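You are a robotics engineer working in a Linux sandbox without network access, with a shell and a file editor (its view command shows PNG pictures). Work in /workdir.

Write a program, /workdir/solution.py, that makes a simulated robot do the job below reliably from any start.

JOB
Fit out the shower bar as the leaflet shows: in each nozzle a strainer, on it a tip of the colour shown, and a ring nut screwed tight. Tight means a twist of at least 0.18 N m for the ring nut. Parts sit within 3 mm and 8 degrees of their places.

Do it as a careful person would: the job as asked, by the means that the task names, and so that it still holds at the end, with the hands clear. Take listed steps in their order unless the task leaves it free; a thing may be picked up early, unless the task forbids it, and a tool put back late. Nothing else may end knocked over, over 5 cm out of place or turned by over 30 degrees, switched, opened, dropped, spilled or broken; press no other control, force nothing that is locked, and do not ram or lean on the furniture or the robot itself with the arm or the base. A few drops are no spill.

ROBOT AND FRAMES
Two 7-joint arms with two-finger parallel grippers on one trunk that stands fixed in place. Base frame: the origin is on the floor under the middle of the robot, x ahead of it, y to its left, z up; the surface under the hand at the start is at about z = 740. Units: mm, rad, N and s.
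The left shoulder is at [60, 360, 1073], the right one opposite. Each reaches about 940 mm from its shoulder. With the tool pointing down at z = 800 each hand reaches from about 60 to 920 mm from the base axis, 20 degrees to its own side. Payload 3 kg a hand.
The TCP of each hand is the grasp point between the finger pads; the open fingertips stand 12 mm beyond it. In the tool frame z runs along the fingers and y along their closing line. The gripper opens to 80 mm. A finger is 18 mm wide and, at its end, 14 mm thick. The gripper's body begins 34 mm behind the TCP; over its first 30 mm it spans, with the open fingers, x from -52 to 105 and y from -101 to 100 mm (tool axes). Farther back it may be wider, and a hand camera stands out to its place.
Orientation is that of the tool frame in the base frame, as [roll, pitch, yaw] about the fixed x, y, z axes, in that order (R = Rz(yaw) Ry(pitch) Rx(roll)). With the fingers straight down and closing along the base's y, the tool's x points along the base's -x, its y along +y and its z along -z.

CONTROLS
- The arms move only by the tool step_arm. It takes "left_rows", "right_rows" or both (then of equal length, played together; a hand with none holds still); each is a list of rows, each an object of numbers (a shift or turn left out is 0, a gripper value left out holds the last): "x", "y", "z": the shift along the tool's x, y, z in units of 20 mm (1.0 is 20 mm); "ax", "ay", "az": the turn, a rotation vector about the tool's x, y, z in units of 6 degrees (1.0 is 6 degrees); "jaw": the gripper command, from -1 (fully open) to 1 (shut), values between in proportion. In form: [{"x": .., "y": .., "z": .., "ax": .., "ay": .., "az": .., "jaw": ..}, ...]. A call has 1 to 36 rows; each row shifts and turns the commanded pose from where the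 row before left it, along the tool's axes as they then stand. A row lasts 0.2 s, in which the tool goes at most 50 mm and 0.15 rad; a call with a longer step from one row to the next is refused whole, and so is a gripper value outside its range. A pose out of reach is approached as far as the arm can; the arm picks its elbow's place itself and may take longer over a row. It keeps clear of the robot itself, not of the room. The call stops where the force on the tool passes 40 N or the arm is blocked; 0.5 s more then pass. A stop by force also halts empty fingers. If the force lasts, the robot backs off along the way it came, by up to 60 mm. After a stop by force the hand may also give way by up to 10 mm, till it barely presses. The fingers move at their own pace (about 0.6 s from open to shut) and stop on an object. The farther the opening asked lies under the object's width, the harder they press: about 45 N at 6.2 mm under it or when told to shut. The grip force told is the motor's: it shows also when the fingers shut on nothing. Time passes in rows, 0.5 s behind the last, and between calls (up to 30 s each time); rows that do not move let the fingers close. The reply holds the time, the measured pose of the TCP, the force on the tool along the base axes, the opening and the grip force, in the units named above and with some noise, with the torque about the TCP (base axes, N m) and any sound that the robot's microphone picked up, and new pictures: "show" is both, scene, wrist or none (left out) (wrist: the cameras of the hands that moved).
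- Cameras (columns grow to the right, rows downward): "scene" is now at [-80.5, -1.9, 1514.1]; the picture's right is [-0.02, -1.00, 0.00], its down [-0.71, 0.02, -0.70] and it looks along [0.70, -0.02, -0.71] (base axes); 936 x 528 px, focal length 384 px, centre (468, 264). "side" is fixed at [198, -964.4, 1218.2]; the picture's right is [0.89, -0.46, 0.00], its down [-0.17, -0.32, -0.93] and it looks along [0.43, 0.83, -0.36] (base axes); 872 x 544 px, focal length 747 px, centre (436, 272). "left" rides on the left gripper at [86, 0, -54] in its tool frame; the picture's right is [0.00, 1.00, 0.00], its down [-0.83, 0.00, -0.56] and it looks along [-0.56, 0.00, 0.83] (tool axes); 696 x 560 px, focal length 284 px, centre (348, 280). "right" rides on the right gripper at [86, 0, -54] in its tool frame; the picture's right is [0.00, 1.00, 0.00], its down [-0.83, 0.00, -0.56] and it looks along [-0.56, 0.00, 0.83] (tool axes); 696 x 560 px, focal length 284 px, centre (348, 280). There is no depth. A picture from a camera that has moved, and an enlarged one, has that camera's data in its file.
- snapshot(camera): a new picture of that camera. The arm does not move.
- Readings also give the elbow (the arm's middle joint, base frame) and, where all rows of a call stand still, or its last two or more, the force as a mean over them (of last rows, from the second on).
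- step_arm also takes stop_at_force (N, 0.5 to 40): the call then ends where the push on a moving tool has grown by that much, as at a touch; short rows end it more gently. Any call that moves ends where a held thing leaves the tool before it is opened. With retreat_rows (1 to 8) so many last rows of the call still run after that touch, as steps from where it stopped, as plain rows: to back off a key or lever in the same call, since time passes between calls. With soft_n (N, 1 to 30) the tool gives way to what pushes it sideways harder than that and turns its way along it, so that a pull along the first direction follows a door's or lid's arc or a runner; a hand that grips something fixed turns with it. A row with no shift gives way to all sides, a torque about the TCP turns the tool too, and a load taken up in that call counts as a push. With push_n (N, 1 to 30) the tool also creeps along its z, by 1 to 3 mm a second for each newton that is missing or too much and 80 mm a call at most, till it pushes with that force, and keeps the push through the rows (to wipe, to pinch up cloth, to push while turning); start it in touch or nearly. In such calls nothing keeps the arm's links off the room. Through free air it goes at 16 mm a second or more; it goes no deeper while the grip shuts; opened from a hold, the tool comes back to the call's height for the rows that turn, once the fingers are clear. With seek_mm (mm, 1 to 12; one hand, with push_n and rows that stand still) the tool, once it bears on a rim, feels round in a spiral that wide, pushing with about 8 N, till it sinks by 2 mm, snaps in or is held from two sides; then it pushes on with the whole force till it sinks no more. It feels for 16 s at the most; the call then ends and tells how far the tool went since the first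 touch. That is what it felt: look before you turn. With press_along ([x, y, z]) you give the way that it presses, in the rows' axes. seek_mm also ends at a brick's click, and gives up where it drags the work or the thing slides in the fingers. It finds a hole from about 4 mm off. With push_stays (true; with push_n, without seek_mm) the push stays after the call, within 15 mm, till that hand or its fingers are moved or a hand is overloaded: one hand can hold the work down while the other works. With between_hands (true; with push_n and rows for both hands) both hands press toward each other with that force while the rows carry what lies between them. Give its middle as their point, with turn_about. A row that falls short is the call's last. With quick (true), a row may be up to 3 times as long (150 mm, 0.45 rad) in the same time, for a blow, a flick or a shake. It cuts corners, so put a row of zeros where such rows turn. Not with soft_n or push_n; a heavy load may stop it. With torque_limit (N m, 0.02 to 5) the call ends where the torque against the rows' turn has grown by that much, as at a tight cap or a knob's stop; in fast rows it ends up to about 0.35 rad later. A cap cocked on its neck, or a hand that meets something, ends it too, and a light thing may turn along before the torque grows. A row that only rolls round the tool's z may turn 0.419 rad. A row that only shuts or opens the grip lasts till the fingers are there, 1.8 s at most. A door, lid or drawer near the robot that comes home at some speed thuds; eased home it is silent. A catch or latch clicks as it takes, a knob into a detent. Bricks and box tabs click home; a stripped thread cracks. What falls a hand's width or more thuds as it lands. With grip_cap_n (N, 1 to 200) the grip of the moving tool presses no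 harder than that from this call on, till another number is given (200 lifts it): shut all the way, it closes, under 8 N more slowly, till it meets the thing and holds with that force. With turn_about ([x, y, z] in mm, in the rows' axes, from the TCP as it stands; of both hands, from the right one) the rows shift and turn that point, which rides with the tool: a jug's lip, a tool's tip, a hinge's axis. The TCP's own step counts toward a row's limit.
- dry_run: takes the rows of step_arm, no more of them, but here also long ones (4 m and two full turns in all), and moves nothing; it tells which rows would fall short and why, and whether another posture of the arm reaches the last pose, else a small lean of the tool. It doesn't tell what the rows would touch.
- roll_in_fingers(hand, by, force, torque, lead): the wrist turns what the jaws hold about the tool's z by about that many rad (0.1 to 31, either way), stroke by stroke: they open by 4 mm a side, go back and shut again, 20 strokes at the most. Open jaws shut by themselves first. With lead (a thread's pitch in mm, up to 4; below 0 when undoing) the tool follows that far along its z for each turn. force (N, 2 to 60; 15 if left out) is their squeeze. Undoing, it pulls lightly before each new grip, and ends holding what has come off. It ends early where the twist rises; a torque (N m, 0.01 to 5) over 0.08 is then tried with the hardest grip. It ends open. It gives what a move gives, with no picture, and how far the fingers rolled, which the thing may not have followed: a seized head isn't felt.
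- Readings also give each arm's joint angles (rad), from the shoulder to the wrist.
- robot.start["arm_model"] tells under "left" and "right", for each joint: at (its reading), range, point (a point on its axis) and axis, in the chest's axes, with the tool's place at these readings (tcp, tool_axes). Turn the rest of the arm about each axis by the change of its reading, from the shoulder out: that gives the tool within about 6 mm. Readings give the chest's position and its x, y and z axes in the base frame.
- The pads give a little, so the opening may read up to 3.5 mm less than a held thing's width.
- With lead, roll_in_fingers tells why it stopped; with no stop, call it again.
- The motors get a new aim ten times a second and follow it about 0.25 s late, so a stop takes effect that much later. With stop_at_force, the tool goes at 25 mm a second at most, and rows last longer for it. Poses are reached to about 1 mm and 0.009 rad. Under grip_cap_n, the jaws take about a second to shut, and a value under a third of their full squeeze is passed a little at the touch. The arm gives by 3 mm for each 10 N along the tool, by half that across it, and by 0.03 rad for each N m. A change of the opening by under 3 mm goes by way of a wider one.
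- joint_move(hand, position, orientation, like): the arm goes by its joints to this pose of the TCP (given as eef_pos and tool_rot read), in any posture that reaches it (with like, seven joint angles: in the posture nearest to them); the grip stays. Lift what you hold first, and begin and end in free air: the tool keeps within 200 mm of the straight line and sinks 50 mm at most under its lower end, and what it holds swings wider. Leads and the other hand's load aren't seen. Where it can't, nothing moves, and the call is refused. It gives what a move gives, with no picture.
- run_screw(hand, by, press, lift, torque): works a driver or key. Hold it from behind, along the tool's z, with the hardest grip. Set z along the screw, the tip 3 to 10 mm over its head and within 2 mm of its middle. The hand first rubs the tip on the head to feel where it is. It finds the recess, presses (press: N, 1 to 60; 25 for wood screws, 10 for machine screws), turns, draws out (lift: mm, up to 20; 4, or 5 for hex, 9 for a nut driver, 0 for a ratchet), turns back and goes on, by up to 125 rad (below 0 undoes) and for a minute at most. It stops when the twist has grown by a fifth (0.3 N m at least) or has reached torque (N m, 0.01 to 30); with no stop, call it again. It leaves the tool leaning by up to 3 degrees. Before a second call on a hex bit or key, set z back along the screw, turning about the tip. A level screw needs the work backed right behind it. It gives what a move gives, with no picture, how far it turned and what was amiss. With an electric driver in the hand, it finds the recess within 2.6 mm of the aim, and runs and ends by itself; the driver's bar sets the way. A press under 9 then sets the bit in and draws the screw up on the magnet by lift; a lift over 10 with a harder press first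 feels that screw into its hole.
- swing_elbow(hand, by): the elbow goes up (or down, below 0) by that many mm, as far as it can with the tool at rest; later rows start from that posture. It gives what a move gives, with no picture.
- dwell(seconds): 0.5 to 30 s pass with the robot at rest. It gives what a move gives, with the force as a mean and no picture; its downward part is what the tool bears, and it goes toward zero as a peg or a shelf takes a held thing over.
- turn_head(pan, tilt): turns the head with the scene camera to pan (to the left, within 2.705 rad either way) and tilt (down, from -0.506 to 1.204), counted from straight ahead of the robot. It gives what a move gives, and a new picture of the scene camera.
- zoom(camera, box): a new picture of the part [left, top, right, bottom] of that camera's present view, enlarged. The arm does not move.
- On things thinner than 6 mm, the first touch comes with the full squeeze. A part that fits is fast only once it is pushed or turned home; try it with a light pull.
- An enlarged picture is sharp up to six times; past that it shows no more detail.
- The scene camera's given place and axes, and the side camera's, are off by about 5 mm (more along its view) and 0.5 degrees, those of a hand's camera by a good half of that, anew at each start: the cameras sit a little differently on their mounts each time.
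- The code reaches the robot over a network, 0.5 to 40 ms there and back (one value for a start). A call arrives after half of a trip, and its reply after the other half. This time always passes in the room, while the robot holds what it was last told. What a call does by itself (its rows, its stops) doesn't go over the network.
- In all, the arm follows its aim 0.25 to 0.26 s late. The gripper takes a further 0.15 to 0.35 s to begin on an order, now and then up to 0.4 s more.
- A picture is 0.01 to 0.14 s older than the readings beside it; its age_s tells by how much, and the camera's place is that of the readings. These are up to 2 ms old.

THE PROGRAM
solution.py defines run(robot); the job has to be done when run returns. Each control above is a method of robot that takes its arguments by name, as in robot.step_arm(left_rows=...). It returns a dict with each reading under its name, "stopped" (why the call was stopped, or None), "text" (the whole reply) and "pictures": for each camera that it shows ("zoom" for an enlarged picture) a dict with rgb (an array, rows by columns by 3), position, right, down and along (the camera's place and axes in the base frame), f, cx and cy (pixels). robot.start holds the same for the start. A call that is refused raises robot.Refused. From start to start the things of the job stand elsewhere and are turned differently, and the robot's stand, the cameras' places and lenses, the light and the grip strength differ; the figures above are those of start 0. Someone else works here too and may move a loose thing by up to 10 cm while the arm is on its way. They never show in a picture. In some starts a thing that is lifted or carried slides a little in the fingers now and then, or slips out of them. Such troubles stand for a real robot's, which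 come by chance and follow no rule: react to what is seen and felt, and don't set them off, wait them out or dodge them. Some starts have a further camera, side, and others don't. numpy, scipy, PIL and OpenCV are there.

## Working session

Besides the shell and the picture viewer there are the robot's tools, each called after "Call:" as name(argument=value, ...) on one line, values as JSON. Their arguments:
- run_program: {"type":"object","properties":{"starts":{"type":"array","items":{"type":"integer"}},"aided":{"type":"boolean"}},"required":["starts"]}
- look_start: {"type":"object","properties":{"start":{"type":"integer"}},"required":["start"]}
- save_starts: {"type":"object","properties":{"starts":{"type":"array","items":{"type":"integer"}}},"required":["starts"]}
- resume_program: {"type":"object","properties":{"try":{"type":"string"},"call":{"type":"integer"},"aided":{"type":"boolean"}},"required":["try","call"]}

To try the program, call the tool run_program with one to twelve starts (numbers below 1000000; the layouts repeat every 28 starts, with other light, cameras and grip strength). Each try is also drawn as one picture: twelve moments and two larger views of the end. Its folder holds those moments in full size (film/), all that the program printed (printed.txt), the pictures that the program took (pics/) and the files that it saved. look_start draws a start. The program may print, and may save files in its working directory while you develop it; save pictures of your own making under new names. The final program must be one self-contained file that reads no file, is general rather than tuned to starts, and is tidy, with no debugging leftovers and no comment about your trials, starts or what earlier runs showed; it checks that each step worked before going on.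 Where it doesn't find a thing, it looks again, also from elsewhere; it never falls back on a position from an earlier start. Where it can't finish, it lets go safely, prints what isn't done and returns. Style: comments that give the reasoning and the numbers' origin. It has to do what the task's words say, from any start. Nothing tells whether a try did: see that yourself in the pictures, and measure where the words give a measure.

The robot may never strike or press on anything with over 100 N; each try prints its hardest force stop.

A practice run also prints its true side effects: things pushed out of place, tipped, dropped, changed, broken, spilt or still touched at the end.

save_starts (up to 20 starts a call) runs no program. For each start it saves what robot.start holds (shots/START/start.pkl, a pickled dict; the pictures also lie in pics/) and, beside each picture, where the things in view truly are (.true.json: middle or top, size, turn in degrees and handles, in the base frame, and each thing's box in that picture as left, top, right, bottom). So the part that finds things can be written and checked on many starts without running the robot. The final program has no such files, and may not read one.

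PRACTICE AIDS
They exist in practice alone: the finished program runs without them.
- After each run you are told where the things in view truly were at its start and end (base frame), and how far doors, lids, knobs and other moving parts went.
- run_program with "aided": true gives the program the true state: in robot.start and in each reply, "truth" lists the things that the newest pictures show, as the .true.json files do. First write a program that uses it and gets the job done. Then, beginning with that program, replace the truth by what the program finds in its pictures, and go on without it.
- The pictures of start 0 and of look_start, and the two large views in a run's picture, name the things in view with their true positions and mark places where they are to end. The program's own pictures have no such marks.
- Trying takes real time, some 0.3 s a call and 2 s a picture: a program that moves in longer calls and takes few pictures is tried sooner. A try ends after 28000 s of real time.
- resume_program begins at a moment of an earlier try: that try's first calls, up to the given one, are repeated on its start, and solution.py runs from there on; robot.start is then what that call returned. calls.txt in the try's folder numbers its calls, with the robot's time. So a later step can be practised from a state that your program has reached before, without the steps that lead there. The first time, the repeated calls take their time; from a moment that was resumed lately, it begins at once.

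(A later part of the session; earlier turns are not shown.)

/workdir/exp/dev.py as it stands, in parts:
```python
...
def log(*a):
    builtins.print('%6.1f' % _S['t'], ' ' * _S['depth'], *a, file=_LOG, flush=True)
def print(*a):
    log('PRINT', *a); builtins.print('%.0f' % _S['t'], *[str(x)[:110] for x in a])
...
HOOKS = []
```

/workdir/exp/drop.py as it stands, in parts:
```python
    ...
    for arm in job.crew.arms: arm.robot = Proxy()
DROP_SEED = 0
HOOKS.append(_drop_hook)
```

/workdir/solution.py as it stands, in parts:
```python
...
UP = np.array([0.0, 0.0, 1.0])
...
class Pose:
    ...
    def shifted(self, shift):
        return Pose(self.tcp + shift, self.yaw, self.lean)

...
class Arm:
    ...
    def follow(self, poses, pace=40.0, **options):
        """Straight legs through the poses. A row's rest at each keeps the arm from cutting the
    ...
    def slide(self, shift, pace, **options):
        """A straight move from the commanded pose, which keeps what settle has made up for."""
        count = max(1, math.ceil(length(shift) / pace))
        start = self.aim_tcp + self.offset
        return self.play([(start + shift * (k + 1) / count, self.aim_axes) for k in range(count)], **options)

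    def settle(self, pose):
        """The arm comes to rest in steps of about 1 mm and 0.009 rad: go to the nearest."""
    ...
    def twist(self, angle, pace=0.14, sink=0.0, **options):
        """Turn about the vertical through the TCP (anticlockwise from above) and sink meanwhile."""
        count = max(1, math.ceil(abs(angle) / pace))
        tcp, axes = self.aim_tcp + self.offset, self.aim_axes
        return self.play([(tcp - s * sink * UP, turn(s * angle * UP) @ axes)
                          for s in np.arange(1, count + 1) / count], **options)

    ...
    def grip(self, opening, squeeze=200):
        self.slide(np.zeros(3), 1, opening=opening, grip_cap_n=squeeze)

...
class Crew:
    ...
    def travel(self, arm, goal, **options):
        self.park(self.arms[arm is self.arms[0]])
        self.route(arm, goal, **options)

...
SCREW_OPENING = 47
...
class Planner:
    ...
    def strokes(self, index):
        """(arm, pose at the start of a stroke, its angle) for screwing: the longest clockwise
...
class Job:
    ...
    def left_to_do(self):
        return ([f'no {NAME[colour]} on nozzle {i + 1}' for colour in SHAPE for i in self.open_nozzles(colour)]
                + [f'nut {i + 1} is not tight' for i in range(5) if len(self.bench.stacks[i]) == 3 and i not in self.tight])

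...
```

View /workdir/runs/016_start9/film.png

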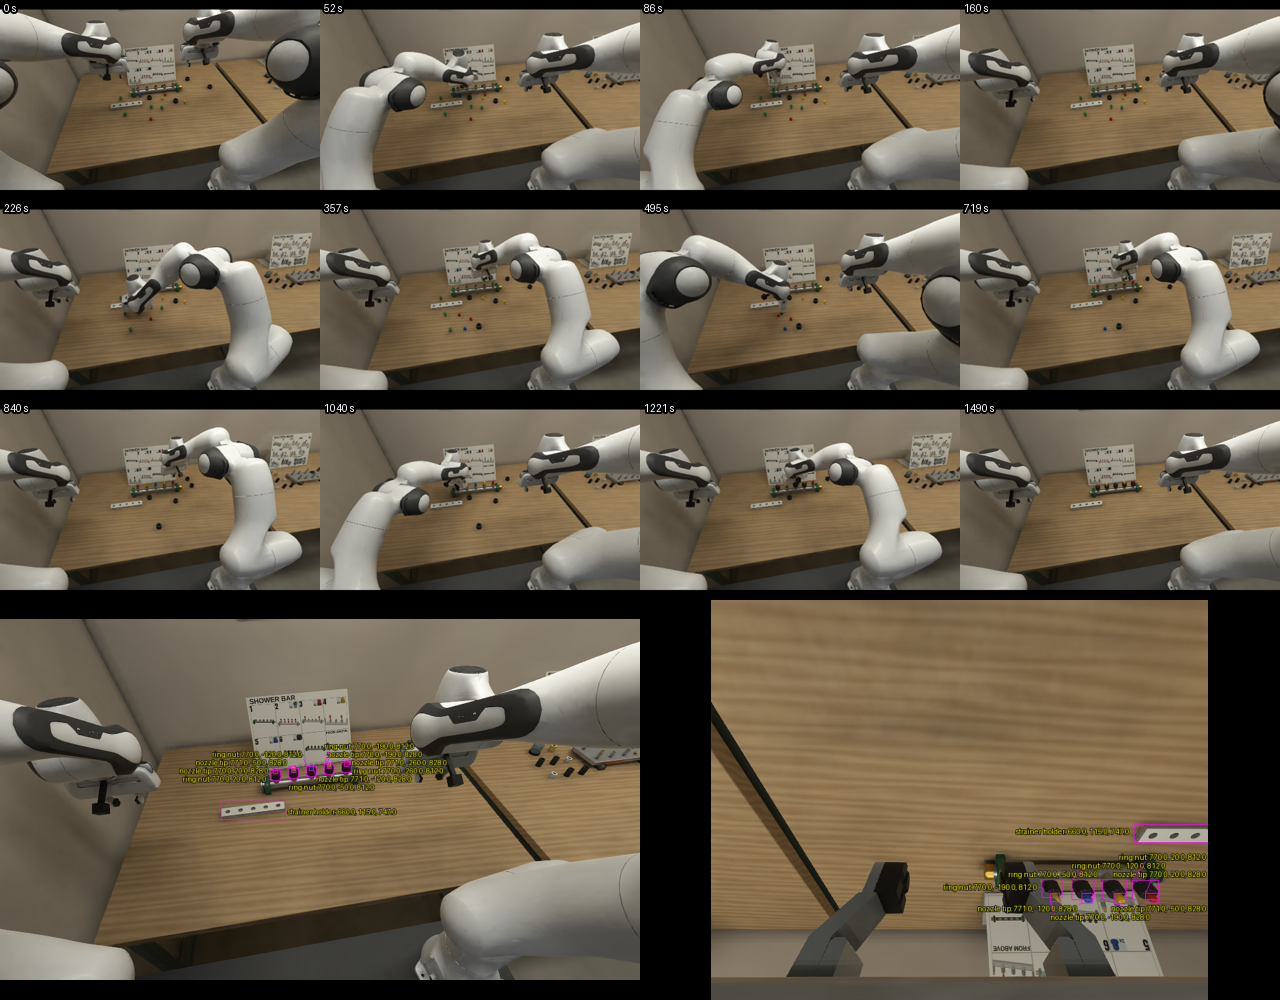

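```bash
cd /workdir && grep -h "torque_limit': 0.38" runs/016_*/log.txt | sed -E 's/.*(y-?[0-9]+ l-?[0-9]+).* w ([0-9.]+) .*M (\[[^]]*\]) (.{0,55}).*/\1 w\2 M\3 \4/' | head -34; grep -h -i -E "crack|click" runs/016_*/log.txt | head; grep -n -A16 " screw " runs/016_start1/log.txt | head -22 | cut -c1-220; grep -n "torque\|twist" runs/016_start1/printed.txt | head -3; ls runs/016_start1 | grep -v jpg
```

```text
y24 l-0 w35.4 M[ 0.05  0.11 -0.15] stopped in row 7 (right hand): the torque grew by the a
y31 l-0 w34.9 M[ 0.07 -0.04 -0.01] stopped in row 19 (right hand): the torque grew by the 
y31 l-0 w35.8 M[-0.08 -0.11 -0.05] stopped in row 9 (right hand): the torque grew by the a
y-108 l-0 w35.2 M[0.03 0.57 0.03] stopped in row 17 (left hand): the torque grew by the a
y-117 l0 w35.0 M[0.37 0.44 0.15] stopped in row 24 (left hand): the torque grew by the a
y25 l-0 w35.1 M[-0.01  0.    0.08] stopped in row 3 (right hand): the torque grew by the a
y-2 l0 w35.2 M[-0.02 -0.08  0.41] 
y198 l-0 w36.1 M[ 0.03  0.04 -0.14] stopped in row 3 (right hand): the torque grew by the a
y15 l0 w35.1 M[ 0.14 -0.07 -0.21] stopped in row 27 (right hand): the torque grew by the 
y17 l0 w35.2 M[ 0.05 -0.04 -0.07] stopped in row 18 (right hand): the torque grew by the 
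y-98 l0 w34.8 M[ 0.01 -0.04  0.02] stopped in row 10 (left hand): the torque grew by the a
y-92 l-0 w35.4 M[-0.04 -0.01 -0.06] stopped in row 9 (left hand): the torque grew by the am
y-104 l-0 w35.1 M[-0.06  0.31 -0.18] stopped in row 10 (left hand): the torque grew by the a
y27 l-0 w34.8 M[ 0.03 -0.16 -0.36] stopped in row 10 (right hand): the torque grew by the 
y34 l0 w35.0 M[ 0.13  0.38 -0.04] stopped in row 10 (right hand): the torque grew by the 
y-100 l-0 w35.3 M[ 0.07  0.49 -0.11] stopped in row 16 (left hand): the torque grew by the a
y14 l-0 w35.0 M[ 0.17  0.24 -0.04] stopped in row 26 (right hand): the torque grew by the 
y23 l0 w35.5 M[ 0.    0.26 -0.09] stopped in row 11 (right hand): the torque grew by the 
y23 l-0 w34.9 M[-0.15 -0.29 -0.05] stopped in row 10 (right hand): the torque grew by the 
y35 l-0 w36.0 M[-0.05 -0.06 -0.04] stopped in row 10 (right hand): the torque grew by the 
y-116 l-0 w34.9 M[-0.04 -0.33 -0.13] stopped in row 12 (left hand): the torque grew by the a
y-93 l-0 w35.7 M[0.11 0.1  0.04] stopped in row 10 (left hand): the torque grew by the a
y26 l0 w35.0 M[0.1  0.37 0.01] stopped in row 12 (right hand): the torque grew by the 
y40 l0 w34.9 M[ 0.07  0.03 -0.02] stopped in row 6 (right hand): the torque grew by the a
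y-101 l-0 w36.0 M[-0.06  0.04 -0.19] stopped in row 25 (left hand): the torque grew by the a
y-107 l-0 w34.7 M[0.31 0.6  0.1 ] stopped in row 12 (left hand): the torque grew by the a
y-104 l0 w35.3 M[-0.16 -0.59 -0.16] stopped in row 7 (left hand): the torque grew by the am
y15 l0 w34.9 M[-0.1  0.2 -0.3] stopped in row 18 (right hand): the torque grew by the 
y21 l0 w35.0 M[ 0.32  0.08 -0.13] stopped in row 8 (right hand): the torque grew by the a
y25 l0 w35.0 M[ 0.   -0.32 -0.09] stopped in row 17 (right hand): the torque grew by the 
y15 l0 w35.1 M[-0.04 -0.08  0.  ] stopped in row 18 (right hand): the torque grew by the 
290: 650.0  screw 0
291- 656.7   route r [ 769.8 -259.2  855.7] y193 l0 err [1.  0.1 1. ] q [-0.1  0.8  0.3  1.5 -0.3  0.9 -3.1] elb -47 wall 933
292- 658.9   play 8 {'stop_at_force': 8} [ 770.  -258.9  825.3] y193 l-0 err [0.2 0.3 0.5] w 50.0 F [-0.3  0.6  0.3] M [ 0.   -0.01  0.02] 
293- 661.0   play 1 {'grip_cap_n': 15} [ 770.4 -259.   825.1] y193 l0 err [0.6 0.2 0.3] w 36.5 F [ 0.5 -0.5 -0.7] M [ 0.    0.   -0.01] 
294- 668.5   play 35 {'torque_limit': 0.14} [ 769.4 -258.3  823.5] y-87 l-0 err [-0.4  0.9  0.2] w 36.5 F [-1.8  1.8 -0.8] M [-0.05 -0.04  0.07] 
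295- 681.1   play 1 {'grip_cap_n': 15} [ 770.  -259.1  823.5] y193 l-0 err [ 0.2  0.1 -0.8] w 36.0 F [ 0.   1.2 -0.2] M [0.02 0.01 0.01] 
296- 688.7   play 35 {'torque_limit': 0.14} [ 769.4 -259.   821.9] y-87 l0 err [-0.4  0.2 -0.8] w 35.4 F [-3.6 -1.3  0.8] M [ 0.03 -0.01  0.  ] 
297- 701.7   play 1 {'grip_cap_n': 15} [ 769.5 -259.1  822.2] y193 l-0 err [-0.3  0.1  1.5] w 36.0 F [0.4 1.  1.6] M [-0.01  0.    0.01] 
298- 706.6   play 35 {'torque_limit': 0.14} [ 769.9 -259.2  821.5] y27 l0 err [ 0.1 -0.   1.8] w 35.5 F [-0.2 -0.2  0.5] M [-0.05 -0.03 -0.08] stopped in row 23 (right hand): the torque grew by the amount asked; the comm
299- 709.8   play 1 {'grip_cap_n': 35} [ 769.8 -258.9  820.6] y27 l-0 err [ 0.   0.3 -0.2] w 35.1 F [-0.2 -0.7  0.4] M [0.02 0.01 0.01] 
300- 711.2   play 30 {'torque_limit': 0.38} [ 769.8 -258.9  820.5] y25 l-0 err [ 0.   0.3 -0.2] w 35.1 F [0.  0.2 0.7] M [-0.01  0.    0.08] stopped in row 3 (right hand): the torque grew by the amount asked; the command
301: 713.9   #85 screw black [ 769.8 -259.   798.6] t0.1 d [-0.03  0.13 -0.1 ] s 0.37 truth [ 0.3 -1.   0.6] t0
302- 713.9  fetch Move(0.8 right black [ 801.7 -387.   740. ] t0.0 pick [ 801.7 -387.   762. ] y-15 l0 op 49 put [ 769.9 -189.2  825.8] y15 l0 noz 1)
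303- 716.7   route r [ 801.7 -387.   864. ] y-15 l0 err [-0.2  0.  -0.3] q [ 0.2  0.9 -0.3  1.3  0.3  1.   0.1] elb 41 wall 896
304- 718.3   #86 fetch black [ 801.3 -386.8  740. ] t0.1 d [-0.52  0.28  0.03] s 0.51 truth [-0.3 -1.2  0.2] t0
305- 718.3   #87 fetch black [ 801.2 -386.8  765.6] t179.9 d [-0.01  0.    0.01] s 0.29 truth [-0.3 -1.2  0.2] t0
306- 723.9   play 1 {'grip_cap_n': 20} [ 800.9 -387.   762.7] y-15 l-0 err [-0.4 -0.1 -0.3] w 35.2 F [ 0.1 -0.1  0.1] M [ 0.01  0.02 -0.02] 
307- 723.9   #88 fetch black [ 801.5 -386.6  740.1] t0.2 d [0.27 0.25 0.06] s 0.52 truth [-0.5 -0.5  0.1] t0
308- 725.2  fit
309- 728.2   route r [ 769.3 -188.4  891.2] y15 l-0 err [-0.8 -0.1  0.1] q [ 0.4  0.8 -0.2  1.4  0.2  1.  -0.1] elb 27 wall 835
310- 728.2   #89 check_grip black [ 768.9 -187.8  868.8] t0.0 d [-0.06 -0.04  0.  ] s 0.54 truth [ 0.  -1.1 -0.6] t0
311- 728.2   #90 fit yellow [ 769.7 -187.8  816.7] t0.2 d [0.18 0.37 0.01] s 0.65 truth [ 0.3 -1.2  0.3] t0
calls.txt
film
film.png
fits.pkl
log.txt
pics
printed.txt
solution.py
```

```bash
cd /workdir && cat > exp/torq.py <<'E'


# measure the break-away twist of each nut at the end (practice only)
def _torq_hook(job):
    back = job.stand_back
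    def back2():
        log('ALLDONE', job.left_to_do())
        peaks = []
        for i in sorted(job.tight):
            arm, start, stroke = job.planner.strokes(i)
            pose = Pose(start.tcp, start.yaw - stroke / 2, start.lean)
            job.crew.travel(arm, pose.shifted(35 * UP), opening=SCREW_OPENING)
            arm.follow([pose], 6, stop_at_force=8); arm.settle(pose); arm.grip(0, 200)
            m0, y0, seq = arm.moment[2], arm.pose.yaw, []
            for k in range(16):
                arm.twist(0.009); seq.append(arm.moment[2] - m0)
            log('BREAK', i, np.array(seq), 'turned %.3f' % (arm.pose.yaw - y0)); peaks.append(round(float(-min(seq)), 2))
            arm.grip(SCREW_OPENING); arm.slide(40 * UP, 10)
        print('break-away', peaks)
        back()
    job.stand_back = back2
HOOKS.append(_torq_hook)
E
sed -i 's/DROP_SEED = 0/DROP_SEED = 7/' exp/drop.py; cat src/*.py exp/dev.py exp/drop.py exp/torq.py > solution.py
```

```text
(no output)
```

Call:
run_program(starts=[30,31,32,35,40,41,39,34], aided=true)

```text
start 30: the program ran to its end; ended at 244 s after 190 calls; force stops 3, the hardest at 48 N; side effects: none; picture: runs/017_start30/film.png
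truly, at the start (base frame, mm): nozzle strainer middle [776.0, 202.0, 758.0], turned -45.0 degrees; nozzle tip middle [540.0, 180.0, 751.0], turned -32.0 degrees; nozzle strainer middle [722.0, 168.0, 758.0], turned 45.0 degrees; nozzle tip middle [565.0, -136.0, 751.0], turned 68.0 degrees; nozzle strainer middle [623.0, 321.0, 758.0], turned 172.0 degrees; nozzle tip middle [663.0, -349.0, 751.0], turned -44.0 degrees; nozzle strainer middle [680.0, -163.0, 758.0], turned -14.0 degrees; nozzle tip middle [617.0, -67.0, 751.0], turned -114.0 degrees; nozzle strainer middle [628.0, 29.0, 758.0], turned -176.0 degrees; nozzle tip middle [747.0, -147.0, 751.0], turned 2.0 degrees; ring nut middle [714.0, -45.0, 753.0], turned 93.0 degrees; ring nut middle [776.0, -345.0, 753.0], turned 164.0 degrees; ring nut middle [577.0, -6.0, 753.0], turned 12.0 degrees; ring nut middle [715.0, -434.0, 753.0], turned 161.0 degrees; ring nut middle [612.0, -209.0, 753.0], turned -108.0 degrees; strainer holder middle [660.0, 165.0, 747.0], turned -90.0 degrees
truly, at the end (base frame, mm): nozzle strainer middle [776.0, 202.0, 758.0], turned -45.0 degrees; nozzle tip middle [540.0, 180.0, 751.0], turned -32.0 degrees; nozzle strainer middle [722.0, 168.0, 758.0], turned 45.0 degrees; nozzle tip middle [565.0, -136.0, 751.0], turned 68.0 degrees; nozzle strainer middle [430.0, 120.0, 758.0], turned -173.0 degrees; nozzle tip middle [663.0, -349.0, 751.0], turned -44.0 degrees; nozzle strainer middle [770.0, -210.0, 804.0], turned -14.0 degrees; nozzle tip middle [617.0, -67.0, 751.0], turned -114.0 degrees; nozzle strainer middle [769.0, -140.0, 804.0], turned 163.0 degrees; nozzle tip middle [431.0, -31.0, 751.0], turned 2.0 degrees; ring nut middle [714.0, -45.0, 753.0], turned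 93.0 degrees; ring nut middle [776.0, -345.0, 753.0], turned 164.0 degrees; ring nut middle [577.0, -6.0, 753.0], turned 12.0 degrees; ring nut middle [715.0, -434.0, 753.0], turned 161.0 degrees; ring nut middle [612.0, -209.0, 753.0], turned -108.0 degrees; strainer holder middle [660.0, 165.0, 747.0], turned -90.0 degrees
183 the strainer is no longer in the fingers as it was
215 stopped in row 2 (left hand): the force on the tool passed its limit at 48 N (the readings are from after the 
218 stopped in row 2 (left hand): the force on the tool passed its limit at 44 N (the readings are from after the 
221 stopped in row 2 (left hand): the force on the tool passed its limit at 43 N (the readings are from after the 
238 Stopping: a part cannot be put down
238 break-away []
244 Not done (nozzles from the right): no strainer on nozzle 3, no strainer on nozzle 4, no strainer on nozzle 5,

start 31: the program ran to its end; ended at 1382 s after 912 calls; force stops 0; side effects: none; picture: runs/017_start31/film.png
truly, at the start (base frame, mm): nozzle strainer middle [643.0, 95.0, 758.0], turned 105.0 degrees; nozzle tip middle [702.0, 190.0, 751.0], turned 148.0 degrees; nozzle strainer middle [738.0, 246.0, 758.0], turned 130.0 degrees; nozzle tip middle [723.0, 75.0, 751.0], turned 121.0 degrees; nozzle strainer middle [526.0, 231.0, 758.0], turned 61.0 degrees; nozzle tip middle [537.0, -206.0, 751.0], turned -153.0 degrees; nozzle strainer middle [512.0, 128.0, 758.0], turned -159.0 degrees; nozzle tip middle [626.0, 154.0, 751.0], turned 143.0 degrees; nozzle strainer middle [741.0, 584.0, 758.0], turned 65.0 degrees; nozzle tip middle [588.0, 244.0, 751.0], turned 5.0 degrees; ring nut middle [643.0, -10.0, 753.0], turned 24.0 degrees; ring nut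 middle [662.0, -120.0, 753.0], turned 159.0 degrees; ring nut middle [773.0, -280.0, 753.0], turned 28.0 degrees; ring nut middle [838.0, -134.0, 753.0], turned 71.0 degrees; ring nut middle [514.0, -68.0, 753.0], turned 145.0 degrees; strainer holder middle [660.0, 365.0, 747.0], turned -90.0 degrees
truly, at the end (base frame, mm): nozzle strainer middle [771.0, 60.0, 804.0], turned 105.0 degrees; nozzle tip middle [769.0, -10.0, 828.0], turned 119.0 degrees; nozzle strainer middle [769.0, -10.0, 804.0], turned -82.0 degrees; nozzle tip middle [771.0, 60.0, 828.0], turned 122.0 degrees; nozzle strainer middle [770.0, 201.0, 804.0], turned 62.0 degrees; nozzle tip middle [770.0, 131.0, 828.0], turned 143.0 degrees; nozzle strainer middle [770.0, 131.0, 804.0], turned -148.0 degrees; nozzle tip middle [769.0, 201.0, 828.0], turned 142.0 degrees; nozzle strainer middle [770.0, 270.0, 804.0], turned 50.0 degrees; nozzle tip middle [770.0, 270.0, 828.0], turned 20.0 degrees; ring nut middle [770.0, 270.0, 812.0], turned 47.0 degrees; ring nut middle [770.0, 130.0, 812.0], turned -74.0 degrees; ring nut middle [770.0, -10.0, 812.0], turned 50.0 degrees; ring nut middle [770.0, 60.0, 812.0], turned 91.0 degrees; ring nut middle [770.0, 200.0, 812.0], turned -166.0 degrees; strainer holder middle [660.0, 365.0, 747.0], turned -90.0 degrees
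287 the strainer is no longer in the fingers as it was
350 stopped in row 13 (left hand): the held thing left the tool; the commanded pose is now the measured one
592 the blue tip is no longer in the fingers as it was
896 the ring nut is no longer in the fingers as it was
1379 break-away [0.38, 0.17, 0.25, 0.26, 0.18]
1382 The shower bar is fitted out.

start 32: the program ran to its end; ended at 1291 s after 859 calls; force stops 0; side effects: none; picture: runs/017_start32/film.png
truly, at the start (base frame, mm): nozzle strainer middle [600.0, 239.0, 758.0], turned -69.0 degrees; nozzle tip middle [542.0, -426.0, 751.0], turned 33.0 degrees; nozzle strainer middle [676.0, -16.0, 758.0], turned 2.0 degrees; nozzle tip middle [756.0, 277.0, 751.0], turned 151.0 degrees; nozzle strainer middle [806.0, 171.0, 758.0], turned 169.0 degrees; nozzle tip middle [546.0, -24.0, 751.0], turned 140.0 degrees; nozzle strainer middle [556.0, 244.0, 758.0], turned -169.0 degrees; nozzle tip middle [736.0, -35.0, 751.0], turned -139.0 degrees; nozzle strainer middle [736.0, -188.0, 758.0], turned 45.0 degrees; nozzle tip middle [520.0, -176.0, 751.0], turned -38.0 degrees; ring nut middle [605.0, 10.0, 753.0], turned 122.0 degrees; ring nut middle [643.0, -281.0, 753.0], turned 36.0 degrees; ring nut middle [947.0, -316.0, 753.0], turned -109.0 degrees; ring nut middle [655.0, -514.0, 753.0], turned 24.0 degrees; ring nut middle [546.0, -248.0, 753.0], turned 180.0 degrees; strainer holder middle [660.0, 165.0, 747.0], turned -90.0 degrees
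truly, at the end (base frame, mm): nozzle strainer middle [771.0, -69.0, 804.0], turned -4.0 degrees; nozzle tip middle [770.0, -210.0, 828.0], turned 64.0 degrees; nozzle strainer middle [770.0, -210.0, 804.0], turned -14.0 degrees; nozzle tip middle [771.0, 0.0, 828.0], turned 120.0 degrees; nozzle strainer middle [770.0, 0.0, 804.0], turned 124.0 degrees; nozzle tip middle [771.0, -70.0, 828.0], turned 145.0 degrees; nozzle strainer middle [771.0, 71.0, 804.0], turned -166.0 degrees; nozzle tip middle [770.0, -140.0, 828.0], turned -169.0 degrees; nozzle strainer middle [770.0, -140.0, 804.0], turned 23.0 degrees; nozzle tip middle [770.0, 71.0, 828.0], turned -97.0 degrees; ring nut middle [770.0, 70.0, 812.0], turned 131.0 degrees; ring nut middle [770.0, -140.0, 812.0], turned 29.0 degrees; ring nut middle [770.0, 0.0, 812.0], turned -152.0 degrees; ring nut middle [770.0, -210.0, 812.0], turned 33.0 degrees; ring nut middle [770.0, -70.0, 812.0], turned -171.0 degrees; strainer holder middle [660.0, 165.0, 747.0], turned -90.0 degrees
324 the strainer is no longer in the fingers as it was
575 the blue tip is no longer in the fingers as it was
1047 the ring nut is no longer in the fingers as it was
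1286 break-away [0.31, 0.36, 0.15, 0.24, 0.1]
1291 The shower bar is fitted out.

start 35: the program ran to its end; ended at 1618 s after 1110 calls; force stops 0; side effects: none; picture: runs/017_start35/film.png
truly, at the start (base frame, mm): nozzle strainer middle [690.0, 244.0, 758.0], turned -92.0 degrees; nozzle tip middle [546.0, 88.0, 751.0], turned 98.0 degrees; nozzle strainer middle [740.0, 14.0, 758.0], turned 30.0 degrees; nozzle tip middle [736.0, -43.0, 751.0], turned 161.0 degrees; nozzle strainer middle [803.0, 218.0, 758.0], turned 24.0 degrees; nozzle tip middle [537.0, 29.0, 751.0], turned -46.0 degrees; nozzle strainer middle [691.0, 300.0, 758.0], turned -105.0 degrees; nozzle tip middle [537.0, -95.0, 751.0], turned 79.0 degrees; nozzle strainer middle [575.0, 270.0, 758.0], turned -28.0 degrees; nozzle tip middle [546.0, 162.0, 751.0], turned -173.0 degrees; ring nut middle [662.0, -177.0, 753.0], turned -55.0 degrees; ring nut middle [664.0, -45.0, 753.0], turned -146.0 degrees; ring nut middle [608.0, -248.0, 753.0], turned -39.0 degrees; ring nut middle [822.0, -37.0, 753.0], turned -53.0 degrees; ring nut middle [695.0, -115.0, 753.0], turned -162.0 degrees; strainer holder middle [665.0, 117.0, 747.0], turned -96.0 degrees
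truly, at the end (base frame, mm): nozzle strainer middle [771.0, -70.0, 804.0], turned -18.0 degrees; nozzle tip middle [770.0, -210.0, 828.0], turned 88.0 degrees; nozzle strainer middle [769.0, -210.0, 804.0], turned 0.0 degrees; nozzle tip middle [770.0, 0.0, 828.0], turned 162.0 degrees; nozzle strainer middle [769.0, -139.0, 804.0], turned -33.0 degrees; nozzle tip middle [770.0, -70.0, 828.0], turned -77.0 degrees; nozzle strainer middle [770.0, 70.0, 804.0], turned -118.0 degrees; nozzle tip middle [770.0, -140.0, 828.0], turned 64.0 degrees; nozzle strainer middle [771.0, 0.0, 804.0], turned -44.0 degrees; nozzle tip middle [770.0, 69.0, 828.0], turned -171.0 degrees; ring nut middle [770.0, -140.0, 812.0], turned -49.0 degrees; ring nut middle [770.0, -70.0, 812.0], turned 45.0 degrees; ring nut middle [770.0, -210.0, 812.0], turned -31.0 degrees; ring nut middle [770.0, 0.0, 812.0], turned -65.0 degrees; ring nut middle [770.0, 70.0, 812.0], turned -5.0 degrees; strainer holder middle [665.0, 117.0, 747.0], turned -96.0 degrees
347 the strainer is no longer in the fingers as it was
450 stopped in row 4 (right hand): the held thing left the tool; the commanded pose is now the measured one
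502 the red tip is no longer in the fingers as it was
655 the ring nut is no longer in the fingers as it was
888 stopped in row 8 (right hand): the held thing left the tool; the commanded pose is now the measured one
1612 break-away [0.26, 0.55, 0.43, 0.09, 0.33]
1618 The shower bar is fitted out.

start 40: the program ran to its end; ended at 1432 s after 1013 calls; force stops 0; side effects: none; picture: runs/017_start40/film.png
truly, at the start (base frame, mm): nozzle strainer middle [785.0, 45.0, 758.0], turned -101.0 degrees; nozzle tip middle [662.0, 15.0, 751.0], turned 128.0 degrees; nozzle strainer middle [814.0, 151.0, 758.0], turned -62.0 degrees; nozzle tip middle [889.0, 94.0, 751.0], turned 86.0 degrees; nozzle strainer middle [725.0, -2.0, 758.0], turned -171.0 degrees; nozzle tip middle [610.0, -119.0, 751.0], turned 175.0 degrees; nozzle strainer middle [670.0, -141.0, 758.0], turned 120.0 degrees; nozzle tip middle [636.0, -53.0, 751.0], turned 48.0 degrees; nozzle strainer middle [631.0, -238.0, 758.0], turned 8.0 degrees; nozzle tip middle [754.0, -142.0, 751.0], turned 163.0 degrees; ring nut middle [896.0, -71.0, 753.0], turned 146.0 degrees; ring nut middle [676.0, -397.0, 753.0], turned 98.0 degrees; ring nut middle [834.0, -432.0, 753.0], turned -15.0 degrees; ring nut middle [742.0, -383.0, 753.0], turned 176.0 degrees; ring nut middle [708.0, -303.0, 753.0], turned 85.0 degrees; strainer holder middle [710.0, 165.0, 747.0], turned -90.0 degrees
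truly, at the end (base frame, mm): nozzle strainer middle [820.0, 0.0, 804.0], turned 13.0 degrees; nozzle tip middle [820.0, 70.0, 828.0], turned 147.0 degrees; nozzle tip middle [820.0, 0.0, 828.0], turned -22.0 degrees; nozzle strainer middle [820.0, -69.0, 804.0], turned 173.0 degrees; nozzle tip middle [820.0, -69.0, 828.0], turned 161.0 degrees; nozzle strainer middle [820.0, -139.0, 804.0], turned 121.0 degrees; nozzle tip middle [820.0, -140.0, 828.0], turned 34.0 degrees; nozzle strainer middle [820.0, -209.0, 804.0], turned 9.0 degrees; nozzle tip middle [820.0, -209.0, 828.0], turned 179.0 degrees; ring nut middle [820.0, 70.0, 812.0], turned -72.0 degrees; ring nut middle [820.0, -140.0, 812.0], turned 122.0 degrees; ring nut middle [820.0, -210.0, 812.0], turned -7.0 degrees; ring nut middle [820.0, -70.0, 812.0], turned -154.0 degrees; ring nut middle [820.0, 0.0, 812.0], turned 108.0 degrees; strainer holder middle [710.0, 165.0, 747.0], turned -90.0 degrees
317 the strainer is no longer in the fingers as it was
565 the yellow tip is no longer in the fingers as it was
865 the ring nut is no longer in the fingers as it was
1427 break-away [0.28, 0.38, 0.44, 0.24, 0.26]
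1432 The shower bar is fitted out.

start 41: the program ran to its end; ended at 1385 s after 951 calls; force stops 0; side effects: none; picture: runs/017_start41/film.png
truly, at the start (base frame, mm): nozzle strainer middle [590.0, -66.0, 758.0], turned -116.0 degrees; nozzle tip middle [851.0, -159.0, 751.0], turned -105.0 degrees; nozzle strainer middle [482.0, -148.0, 758.0], turned -111.0 degrees; nozzle tip middle [717.0, -219.0, 751.0], turned 116.0 degrees; nozzle strainer middle [731.0, 189.0, 758.0], turned 1.0 degrees; nozzle tip middle [676.0, -171.0, 751.0], turned 87.0 degrees; nozzle strainer middle [535.0, -166.0, 758.0], turned 116.0 degrees; nozzle tip middle [806.0, -197.0, 751.0], turned -47.0 degrees; nozzle strainer middle [858.0, 81.0, 758.0], turned 73.0 degrees; nozzle tip middle [741.0, -128.0, 751.0], turned 93.0 degrees; ring nut middle [827.0, -513.0, 753.0], turned -103.0 degrees; ring nut middle [647.0, -226.0, 753.0], turned 71.0 degrees; ring nut middle [680.0, -300.0, 753.0], turned 45.0 degrees; ring nut middle [856.0, -359.0, 753.0], turned -117.0 degrees; ring nut middle [807.0, -448.0, 753.0], turned -50.0 degrees; strainer holder middle [660.0, 65.0, 747.0], turned -90.0 degrees
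truly, at the end (base frame, mm): nozzle strainer middle [770.0, -169.0, 804.0], turned -131.0 degrees; nozzle tip middle [770.0, -29.0, 828.0], turned -136.0 degrees; nozzle strainer middle [771.0, -239.0, 804.0], turned -115.0 degrees; nozzle tip middle [771.0, -240.0, 828.0], turned -48.0 degrees; nozzle strainer middle [770.0, -29.0, 804.0], turned -14.0 degrees; nozzle tip middle [771.0, -169.0, 828.0], turned 88.0 degrees; nozzle strainer middle [771.0, -310.0, 804.0], turned 102.0 degrees; nozzle tip middle [770.0, -99.0, 828.0], turned -33.0 degrees; nozzle strainer middle [770.0, -100.0, 804.0], turned 57.0 degrees; nozzle tip middle [771.0, -310.0, 828.0], turned 48.0 degrees; ring nut middle [770.0, -310.0, 812.0], turned -93.0 degrees; ring nut middle [770.0, -100.0, 812.0], turned 75.0 degrees; ring nut middle [770.0, -170.0, 812.0], turned 53.0 degrees; ring nut middle [770.0, -240.0, 812.0], turned -120.0 degrees; ring nut middle [770.0, -30.0, 812.0], turned -71.0 degrees; strainer holder middle [660.0, 65.0, 747.0], turned -90.0 degrees
212 the strainer is no longer in the fingers as it was
380 stopped in row 13 (right hand): the held thing left the tool; the commanded pose is now the measured one
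484 the red tip is no longer in the fingers as it was
702 the ring nut is no longer in the fingers as it was
724 stopped in row 7 (right hand): the held thing left the tool; the commanded pose is now the measured one
958 the ring nut is no longer in the fingers as it was
1380 break-away [0.18, 0.22, 0.24, 0.17, 0.11]
1385 The shower bar is fitted out.

start 39: the program ran to its end; ended at 1290 s after 882 calls; force stops 0; side effects: none; picture: runs/017_start39/film.png
truly, at the start (base frame, mm): nozzle strainer middle [550.0, 361.0, 758.0], turned -28.0 degrees; nozzle tip middle [725.0, -9.0, 751.0], turned -7.0 degrees; nozzle strainer middle [587.0, 265.0, 758.0], turned 143.0 degrees; nozzle tip middle [689.0, -135.0, 751.0], turned 143.0 degrees; nozzle strainer middle [742.0, 71.0, 758.0], turned 17.0 degrees; nozzle tip middle [675.0, -240.0, 751.0], turned 117.0 degrees; nozzle strainer middle [527.0, -72.0, 758.0], turned -107.0 degrees; nozzle tip middle [814.0, -2.0, 751.0], turned 150.0 degrees; nozzle strainer middle [755.0, 269.0, 758.0], turned 60.0 degrees; nozzle tip middle [551.0, -265.0, 751.0], turned -17.0 degrees; ring nut middle [840.0, -123.0, 753.0], turned -120.0 degrees; ring nut middle [608.0, -217.0, 753.0], turned -159.0 degrees; ring nut middle [670.0, -78.0, 753.0], turned 152.0 degrees; ring nut middle [558.0, -390.0, 753.0], turned -148.0 degrees; ring nut middle [771.0, -317.0, 753.0], turned 68.0 degrees; strainer holder middle [660.0, 215.0, 747.0], turned -90.0 degrees
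truly, at the end (base frame, mm): nozzle strainer middle [771.0, -20.0, 804.0], turned 147.0 degrees; nozzle tip middle [770.0, 120.0, 828.0], turned -6.0 degrees; nozzle strainer middle [770.0, 51.0, 804.0], turned 129.0 degrees; nozzle tip middle [771.0, -90.0, 828.0], turned 145.0 degrees; nozzle strainer middle [771.0, -90.0, 804.0], turned -13.0 degrees; nozzle tip middle [770.0, -20.0, 828.0], turned 133.0 degrees; nozzle strainer middle [771.0, -159.0, 804.0], turned -121.0 degrees; nozzle tip middle [770.0, 51.0, 828.0], turned 152.0 degrees; nozzle strainer middle [769.0, 121.0, 804.0], turned 46.0 degrees; nozzle tip middle [770.0, -159.0, 828.0], turned -15.0 degrees; ring nut middle [770.0, 50.0, 812.0], turned -96.0 degrees; ring nut middle [770.0, -20.0, 812.0], turned -151.0 degrees; ring nut middle [770.0, 120.0, 812.0], turned 174.0 degrees; ring nut middle [770.0, -160.0, 812.0], turned -141.0 degrees; ring nut middle [770.0, -90.0, 812.0], turned 89.0 degrees; strainer holder middle [660.0, 215.0, 747.0], turned -90.0 degrees
301 the strainer is no longer in the fingers as it was
554 the yellow tip is no longer in the fingers as it was
628 the ring nut is no longer in the fingers as it was
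1286 break-away [0.22, 0.42, 0.17, 0.17, 0.3]
1290 The shower bar is fitted out.

start 34: the program crashed; ended at 1172 s after 773 calls; force stops 0; side effects: none; picture: runs/017_start34/film.png
truly, at the start (base frame, mm): nozzle strainer middle [712.0, 164.0, 758.0], turned 169.0 degrees; nozzle tip middle [768.0, -296.0, 751.0], turned 76.0 degrees; nozzle strainer middle [707.0, -95.0, 758.0], turned 128.0 degrees; nozzle tip middle [475.0, 32.0, 751.0], turned 22.0 degrees; nozzle strainer middle [566.0, 91.0, 758.0], turned -168.0 degrees; nozzle tip middle [689.0, -139.0, 751.0], turned 102.0 degrees; nozzle strainer middle [660.0, -47.0, 758.0], turned 53.0 degrees; nozzle tip middle [592.0, -41.0, 751.0], turned -91.0 degrees; nozzle strainer middle [801.0, 209.0, 758.0], turned -97.0 degrees; nozzle tip middle [822.0, -113.0, 751.0], turned 24.0 degrees; ring nut middle [611.0, -440.0, 753.0], turned -24.0 degrees; ring nut middle [687.0, -191.0, 753.0], turned 162.0 degrees; ring nut middle [741.0, -396.0, 753.0], turned -4.0 degrees; ring nut middle [462.0, -101.0, 753.0], turned -173.0 degrees; ring nut middle [587.0, -286.0, 753.0], turned -152.0 degrees; strainer holder middle [660.0, 215.0, 747.0], turned -90.0 degrees
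truly, at the end (base frame, mm): nozzle strainer middle [770.0, 50.0, 804.0], turned 66.0 degrees; nozzle tip middle [770.0, -160.0, 828.0], turned 61.0 degrees; nozzle strainer middle [770.0, -160.0, 804.0], turned 129.0 degrees; nozzle tip middle [770.0, 50.0, 828.0], turned 36.0 degrees; nozzle strainer middle [771.0, -20.0, 804.0], turned 177.0 degrees; nozzle tip middle [770.0, -20.0, 828.0], turned 101.0 degrees; nozzle strainer middle [769.0, -90.0, 804.0], turned 42.0 degrees; nozzle tip middle [770.0, -90.0, 828.0], turned -106.0 degrees; nozzle strainer middle [770.0, 120.0, 804.0], turned -158.0 degrees; nozzle tip middle [770.0, 120.0, 828.0], turned 31.0 degrees; ring nut middle [770.0, -160.0, 812.0], turned 1.0 degrees; ring nut middle [770.0, 50.0, 812.0], turned 159.0 degrees; ring nut middle [770.0, -90.0, 812.0], turned 9.0 degrees; ring nut middle [770.0, 120.0, 812.0], turned 110.0 degrees; ring nut middle [770.0, -20.0, 812.0], turned -151.0 degrees; leaflet middle [988.0, 79.0, 873.0], turned -88.0 degrees
90 the strainer is no longer in the fingers as it was
130 the fingers got no hold of a strainer
502 the blue tip is no longer in the fingers as it was
564 the ring nut is no longer in the fingers as it was
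Traceback (most recent call last):
  File "solution.py", line 1896, in run
    job.run()
    ~~~~~~~^^
  File "solution.py", line 1433, in run
    self.stand_back()
    ~~~~~~~~~~~~~~~^^
  File "solution.py", line 1943, in back2
    job.crew.travel(arm, pose.shifted(35 * UP), opening=SCREW_OPENING)
    ~~~~~~~~~~~~~~~^^^^^^^^^^^^^^^^^^^^^^^^^^^^^^^^^^^^^^^^^^^^^^^^^^^
  File "solution.py", line 969, in travel
    self.route(arm, goal, **options)
    ~~~~~~~~~~^^^^^^^^^^^^^^^^^^^^^^
  File "solution.py", line 1842, in _route2
    try: return _route(s, arm, goal, **k)
                ~~~~~~^^^^^^^^^^^^^^^^^^^
  File "solution.py", line 1011, in route
    self.check(arm, goal, stop)
    ~~~~~~~~~~^^^^^^^^^^^^^^^^^
  File "solution.py", line 1020, in check
    raise Trouble(f'the {arm.side} arm does not reach its pose')
<run_path>.Trouble: the right arm does not reach its pose
```

```bash
cd /workdir; grep -h BREAK runs/017_start{32,35,41}/log.txt | cut -c1-150; echo; tail -n +60 runs/017_start30/log.txt | grep -n "" | sed -n '14,62p' | cut -c1-250
```

```text
1191.7  BREAK 0 [-0.31 -0.19 -0.13 -0.22 -0.15 -0.1  -0.1  -0.19 -0.19 -0.12 -0.09 -0.01 -0.12 -0.06 -0.1  -0.08] turned 0.143
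1212.5  BREAK 1 [-0.11 -0.35 -0.05 -0.36 -0.03 -0.14 -0.29 -0.23 -0.09 -0.26 -0.04 -0.08 -0.19 -0.18 -0.13 -0.12] turned 0.140
1232.7  BREAK 2 [ 0.05 -0.02 -0.01 -0.08 -0.04  0.   -0.15  0.02 -0.01 -0.09  0.03  0.02 -0.09  0.01  0.02 -0.04] turned 0.139
1262.5  BREAK 3 [ 0.14  0.08  0.04  0.02 -0.07 -0.24  0.03  0.13  0.1   0.24 -0.12 -0.09  0.01 -0.03 -0.07 -0.05] turned 0.138
1283.5  BREAK 4 [ 0.3  -0.1  -0.01  0.05  0.17  0.16  0.06 -0.06  0.13  0.03  0.22  0.06  0.12  0.1   0.19  0.1 ] turned 0.141
1518.5  BREAK 0 [-0.2  -0.21 -0.24 -0.23 -0.22 -0.24 -0.2  -0.22 -0.26 -0.25 -0.21 -0.23 -0.25 -0.2  -0.19 -0.21] turned 0.144
1539.4  BREAK 1 [-0.12 -0.2  -0.28 -0.27 -0.29 -0.42 -0.41 -0.26 -0.5  -0.55 -0.5  -0.41 -0.33 -0.37 -0.48 -0.36] turned 0.135
1559.6  BREAK 2 [-0.08 -0.2  -0.1  -0.13 -0.12 -0.32 -0.24 -0.34 -0.33 -0.32 -0.36 -0.43 -0.43 -0.34 -0.1  -0.3 ] turned 0.134
1589.0  BREAK 3 [ 0.06 -0.09  0.11 -0.08  0.07  0.11  0.06  0.04  0.07  0.13  0.07  0.04  0.05  0.07  0.1   0.08] turned 0.145
1609.9  BREAK 4 [-0.09 -0.33 -0.26 -0.23 -0.04 -0.21 -0.12 -0.12 -0.12 -0.24 -0.21 -0.14 -0.15 -0.13 -0.14 -0.14] turned 0.141
1295.9  BREAK 0 [-0.02 -0.18 -0.1   0.01 -0.12 -0.11  0.05 -0.1  -0.05 -0.02 -0.01 -0.03 -0.01  0.02  0.06  0.  ] turned 0.143
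1316.0  BREAK 1 [-0.04 -0.22 -0.16 -0.08 -0.16 -0.21 -0.1  -0.12 -0.17 -0.19 -0.15 -0.09 -0.11 -0.17 -0.1  -0.06] turned 0.141
1337.3  BREAK 2 [-0.24 -0.01 -0.24 -0.05 -0.24 -0.02  0.   -0.08  0.01 -0.11 -0.11  0.05  0.01  0.02 -0.04  0.  ] turned 0.149
1356.9  BREAK 3 [-0.1  -0.13 -0.13 -0.17 -0.11 -0.07 -0.13  0.05 -0.05 -0.05  0.08  0.01 -0.05  0.05 -0.01 -0.01] turned 0.145
1378.0  BREAK 4 [ 0.1   0.03  0.06  0.    0.12  0.18  0.14  0.16  0.16  0.15  0.17  0.13 -0.11  0.19  0.07 -0.07] turned 0.138

14: 182.6  PRINT the strainer is no longer in the fingers as it was
15: 182.6  free_hands
16: 188.3  search
17: 190.8   route l [ 769.9   70.9 1000. ] y-22 l0 err [ 0.4 -0.2 -0.1] q [ 0.3  0.8  0.2  1.  -0.2  1.3  0.1] elb 20 wall 345
18: 190.8   update + green[785.  64.]/3 -
19: 190.8  examine green [785.4  64.3 740. ] t0.0
20: 194.8   route l [771.5  70.  873. ] y-67 l-7 err [-0.5  0.   0.4] q [ 0.3  1.1  0.3  0.9 -0.3  1.3 -0.6] elb 25 wall 357
21: 198.9   route l [771.5  70.  873. ] y23 l-7 err [-0.3  0.4  0.2] q [ 0.3  1.   0.2  0.9 -0.1  1.3  0.8] elb 11 wall 358
22: 198.9   #18 examine green [783.4  68.9 749.1] t4.7 d [-2.    4.55  9.06] s -0.00 truth [-12.5   2.3  36.9] t0
23: 198.9   any_pose green [769.8  69.7 785.7] t2.4 [0.01 0.04 1.  ] s 0.45
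24: 198.9  fetch Move(10.9 left green [769.8  69.7 785.7] t2.4 pick [770.1  71.  818.6] y-90 l0 op 36 put None noz None)
25: 207.4   route l [770.1  71.  864. ] y-90 l0 err [-0.2 -0.  -0.3] q [ 0.1  1.   0.4  1.1 -0.4  1.1 -1. ] elb 44 wall 330
26: 207.4   update + green[770.  32.]/2 -
27: 208.6   #19 fetch green [769.8  69.9 785.7] t2.4 d [-0.02  0.18  0.01] s 0.45 truth [-0.1 -0.6  0.2] t0
28: 213.1   play 1 {'grip_cap_n': 20} [769.9  71.5 818.1] y-90 l0 err [-0.1  0.5 -0.5] w 25.2 F [ 0.1  0.6 -0.6] M [-0.04 -0.28  0.04] 
29: 213.1   #20 fetch green [770.   70.4 785.7] t1.2 d [0.17 0.75 0.02] s 0.39 truth [-0.2 -0.8  0.2] t0
30: 214.5  put_down
31: 215.3   play 7 {} [769.9  71.5 818.9] y-90 l0 err [151.1 -22.  -65.5] w 25.2 F [ 5.6 -1.9  0.1] M [ 0.06  0.24 -0.01] stopped in row 2 (left hand): the force on the tool passed its limit at 48 N (the rea
32: 215.3   route l [429.8 121.  797.4] y-90 l-1 err [340.1 -49.5  21.5] q [ 0.1  1.1  0.4  1.1 -0.4  1.  -1. ] elb 41 wall 334
33: 215.3  PRINT stopped in row 2 (left hand): the force on the tool passed its limit at 48 N (the readings are from after the stop); the commanded pose is now the measured one
34: 215.3  free_hands
35: 217.4   put_down
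36: 218.4    play 7 {} [770.   71.6 819.3] y-90 l0 err [151.4 -21.8 -65.1] w 25.2 F [ 4.4 -1.9  0.2] M [ 0.03 -0.25  0.04] stopped in row 2 (left hand): the force on the tool passed its limit at 44 N (the rea
37: 218.4    route l [429.5 120.9 797.4] y-75 l-1 err [340.5 -49.3  21.9] q [ 0.1  1.1  0.4  1.1 -0.4  1.1 -1. ] elb 43 wall 333
38: 218.4   PRINT stopped in row 2 (left hand): the force on the tool passed its limit at 44 N (the readings are from after the stop); the commanded pose is now the measured one
39: 220.4   put_down
40: 221.3    play 7 {} [769.2  72.1 823.8] y-90 l0 err [150.3 -21.5 -60.6] w 20.9 F [2.4 1.1 1.6] M [ 0.04 -0.06 -0.02] stopped in row 2 (left hand): the force on the tool passed its limit at 43 N (the rea
41: 221.3    route l [430.  121.  797.4] y-105 l-1 err [339.2 -48.9  26.4] q [ 0.1  1.1  0.4  1.1 -0.4  1.  -1. ] elb 42 wall 334
42: 221.3   PRINT stopped in row 2 (left hand): the force on the tool passed its limit at 43 N (the readings are from after the stop); the commanded pose is now the measured one
43: 223.3   put_down
44: 230.1    route l [429.3 120.7 797.4] y-60 l-1 err [-0.2 -1.1 -0.3] q [ 0.1  0.3  0.4  2.6 -0.4  0.3 -0.2] elb 47 wall 309
45: 230.1    #21 check_grip green [429.8 118.9 762.2] t1.0 d [ 0.32  0.25 -2.64] s 0.49 truth [ 0.2 -1.  -0.3] t1
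46: 233.1    play 6 {'stop_at_force': 4} [429.2 121.4 781.6] y-60 l-1 err [ 0.   0.8 -0.4] w 21.3 F [-0.1 -1.  -0.6] M [ 0.03  0.   -0.03] 
47: 235.3    play 8 {'stop_at_force': 2.5} [428.8 121.6 775. ] y-60 l-1 err [-0.4  1.   1. ] w 21.3 F [-0.1 -0.3  0.2] M [ 0.02 -0.01 -0.01] stopped in row 8 (left hand): the force on the tool changed by as much as was asked; 
48: 235.3    let_go
49: 237.8  PRINT Stopping: a part cannot be put down
50: 237.8  ALLDONE ['no strainer on nozzle 3', 'no strainer on nozzle 4', 'no strainer on nozzle 5', 'no red tip on nozzle 1', 'no red tip on nozzle 5', 'no yellow tip on nozzle 2', 'no yellow tip on nozzle 4', 'no blue tip on nozzle 3', 'no ring nut
51: 237.8  PRINT break-away []
52: 237.8  stand_back
53: 237.8   free_hands
54: 243.9   route l [530. 466. 980.] y0 l0 err [-0.6  1.2 -0.5] q [-0.4 -0.1  0.1  2.4  0.   0.8 -0.2] elb -3 wall 245
55: 243.9  PRINT Not done (nozzles from the right): no strainer on nozzle 3, no strainer on nozzle 4, no strainer on nozzle 5, no red tip on nozzle 1, no red tip on nozzle 5, no yellow tip on nozzle 2, no yellow tip on nozzle 4, no blue tip on nozzle
56: 243.9  real 405 cpu 23
```

```bash
cd /workdir && grep -n -A14 ALLDONE runs/017_start34/log.txt | cut -c1-200; grep -h " bar Fix" runs/017_start3{4,5}/log.txt | cut -c1-330; tail -12 runs/017_start34/calls.txt | cut -c1-200
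```

```text
386:1116.1  ALLDONE []
387-1121.2  route l [530. 470. 980.] y0 l0 err [-2.1 -0.8 -0.5] q [ 0.3 -0.1 -0.5  2.4 -0.1  0.8 -0.2] elb 15 wall 279
388-1125.5  swing right 1.0s [ 369.9 -400.9 1167.5] [ 368.7 -395.4 1175.2] tcp [0.  0.2 0.1] None
389-1126.2  route r [ 770.3 -160.9  855.7] y61 l0 err [ 1.7 -0.3 -0.2] q [ 2.8 -1.1 -2.2  1.3 -0.9  1.2 -0.4] elb -118 wall 1064
390-1127.1  swing right 0.9s [ 369.4 -396.  1167.8] [ 365.9 -389.5 1172.3] tcp [-0.3  0.4 -0.1] None
391-1129.4  play 8 {'stop_at_force': 8} [ 770.1 -160.4  821.5] y61 l-0 err [-0.2  0.5  0.8] w 49.6 F [ 0.9 -0.1  0. ] M [0. 0. 0.] 
392-1131.1  play 1 {'grip_cap_n': 200} [ 770.3 -160.5  821.5] y61 l-0 err [0.  0.4 0.8] w 35.4 F [1.5 1.8 0.3] M [-0.18 -0.23 -0.24] 
393-1143.5  BREAK 0 [0.05 0.21 0.24 0.36 0.15 0.   0.08 0.31 0.07 0.22 0.33 0.16 0.1  0.16 0.15 0.18] turned 0.138
394-1147.1  swing right 1.1s [ 373.  -401.  1161.5] [ 367.3 -387.  1179.6] tcp [0.1 0.2 0.4] None
395-1149.3  route r [770.2 -90.9 855.7] y66 l0 err [-1.1  0.3  2.2] q [ 2.9 -1.4 -1.9  1.1 -1.3  1.4 -0.4] elb -125 wall 1038
396-1150.1  swing right 0.8s [ 384.5 -370.4 1108.5] [ 384.5 -370.4 1108.5] tcp [0. 0. 0.] None
397-1152.5  play 9 {'stop_at_force': 8} [770.6 -91.6 819.3] y66 l0 err [ 0.4 -0.7 -1.4] w 47.6 F [-0.5  0.5  0.4] M [ 0.01 -0.01 -0.01] 
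398-1155.0  play 1 {'grip_cap_n': 200} [770.6 -90.3 820.6] y66 l0 err [ 0.4 -0.4 -1.1] w 35.5 F [-0.1  2.1  0.5] M [-0.14 -0.37 -0.1 ] 
399-1166.9  BREAK 1 [ 0.16  0.12 -0.12  0.05  0.12 -0.01 -0.02  0.17  0.01  0.12  0.   -0.04 -0.02 -0.03  0.16  0.09] turned 0.143
400-1170.4  swing right 1.0s [ 385.2 -371.1 1088. ] [ 384.9 -376.  1093.7] tcp [-0.1  0.1 -0.4] None
  57.7  bar Fixture(centre=array([770.07, -20.87, 740.  ]), angle=np.float64(0.0015427848485364652)) leaflet Fixture(centre=array([894.07,  78.  , 740.  ]), angle=np.float64(0.026179938779914945)) holder Fixture(centre=array([662., 214., 740.]), angle=np.float64(0.0))
  56.7  bar Fixture(centre=array([769.42, -69.51, 740.  ]), angle=np.float64(0.003770869521183825)) leaflet Fixture(centre=array([903.42, -34.  , 740.  ]), angle=np.float64(-0.026179938779914945)) holder Fixture(centre=array([666., 122., 740.]), angle=np.float64(-0.10471975511965978))
762 1161.7 s step_arm
763 1162.4 s step_arm
764 1163.2 s step_arm
765 1163.9 s step_arm
766 1164.7 s step_arm
767 1165.4 s step_arm
768 1166.2 s step_arm
769 1166.9 s step_arm
770 1168.1 s step_arm
771 1169.4 s step_arm
772 1170.4 s swing_elbow
773 1171.6 s step_arm
```

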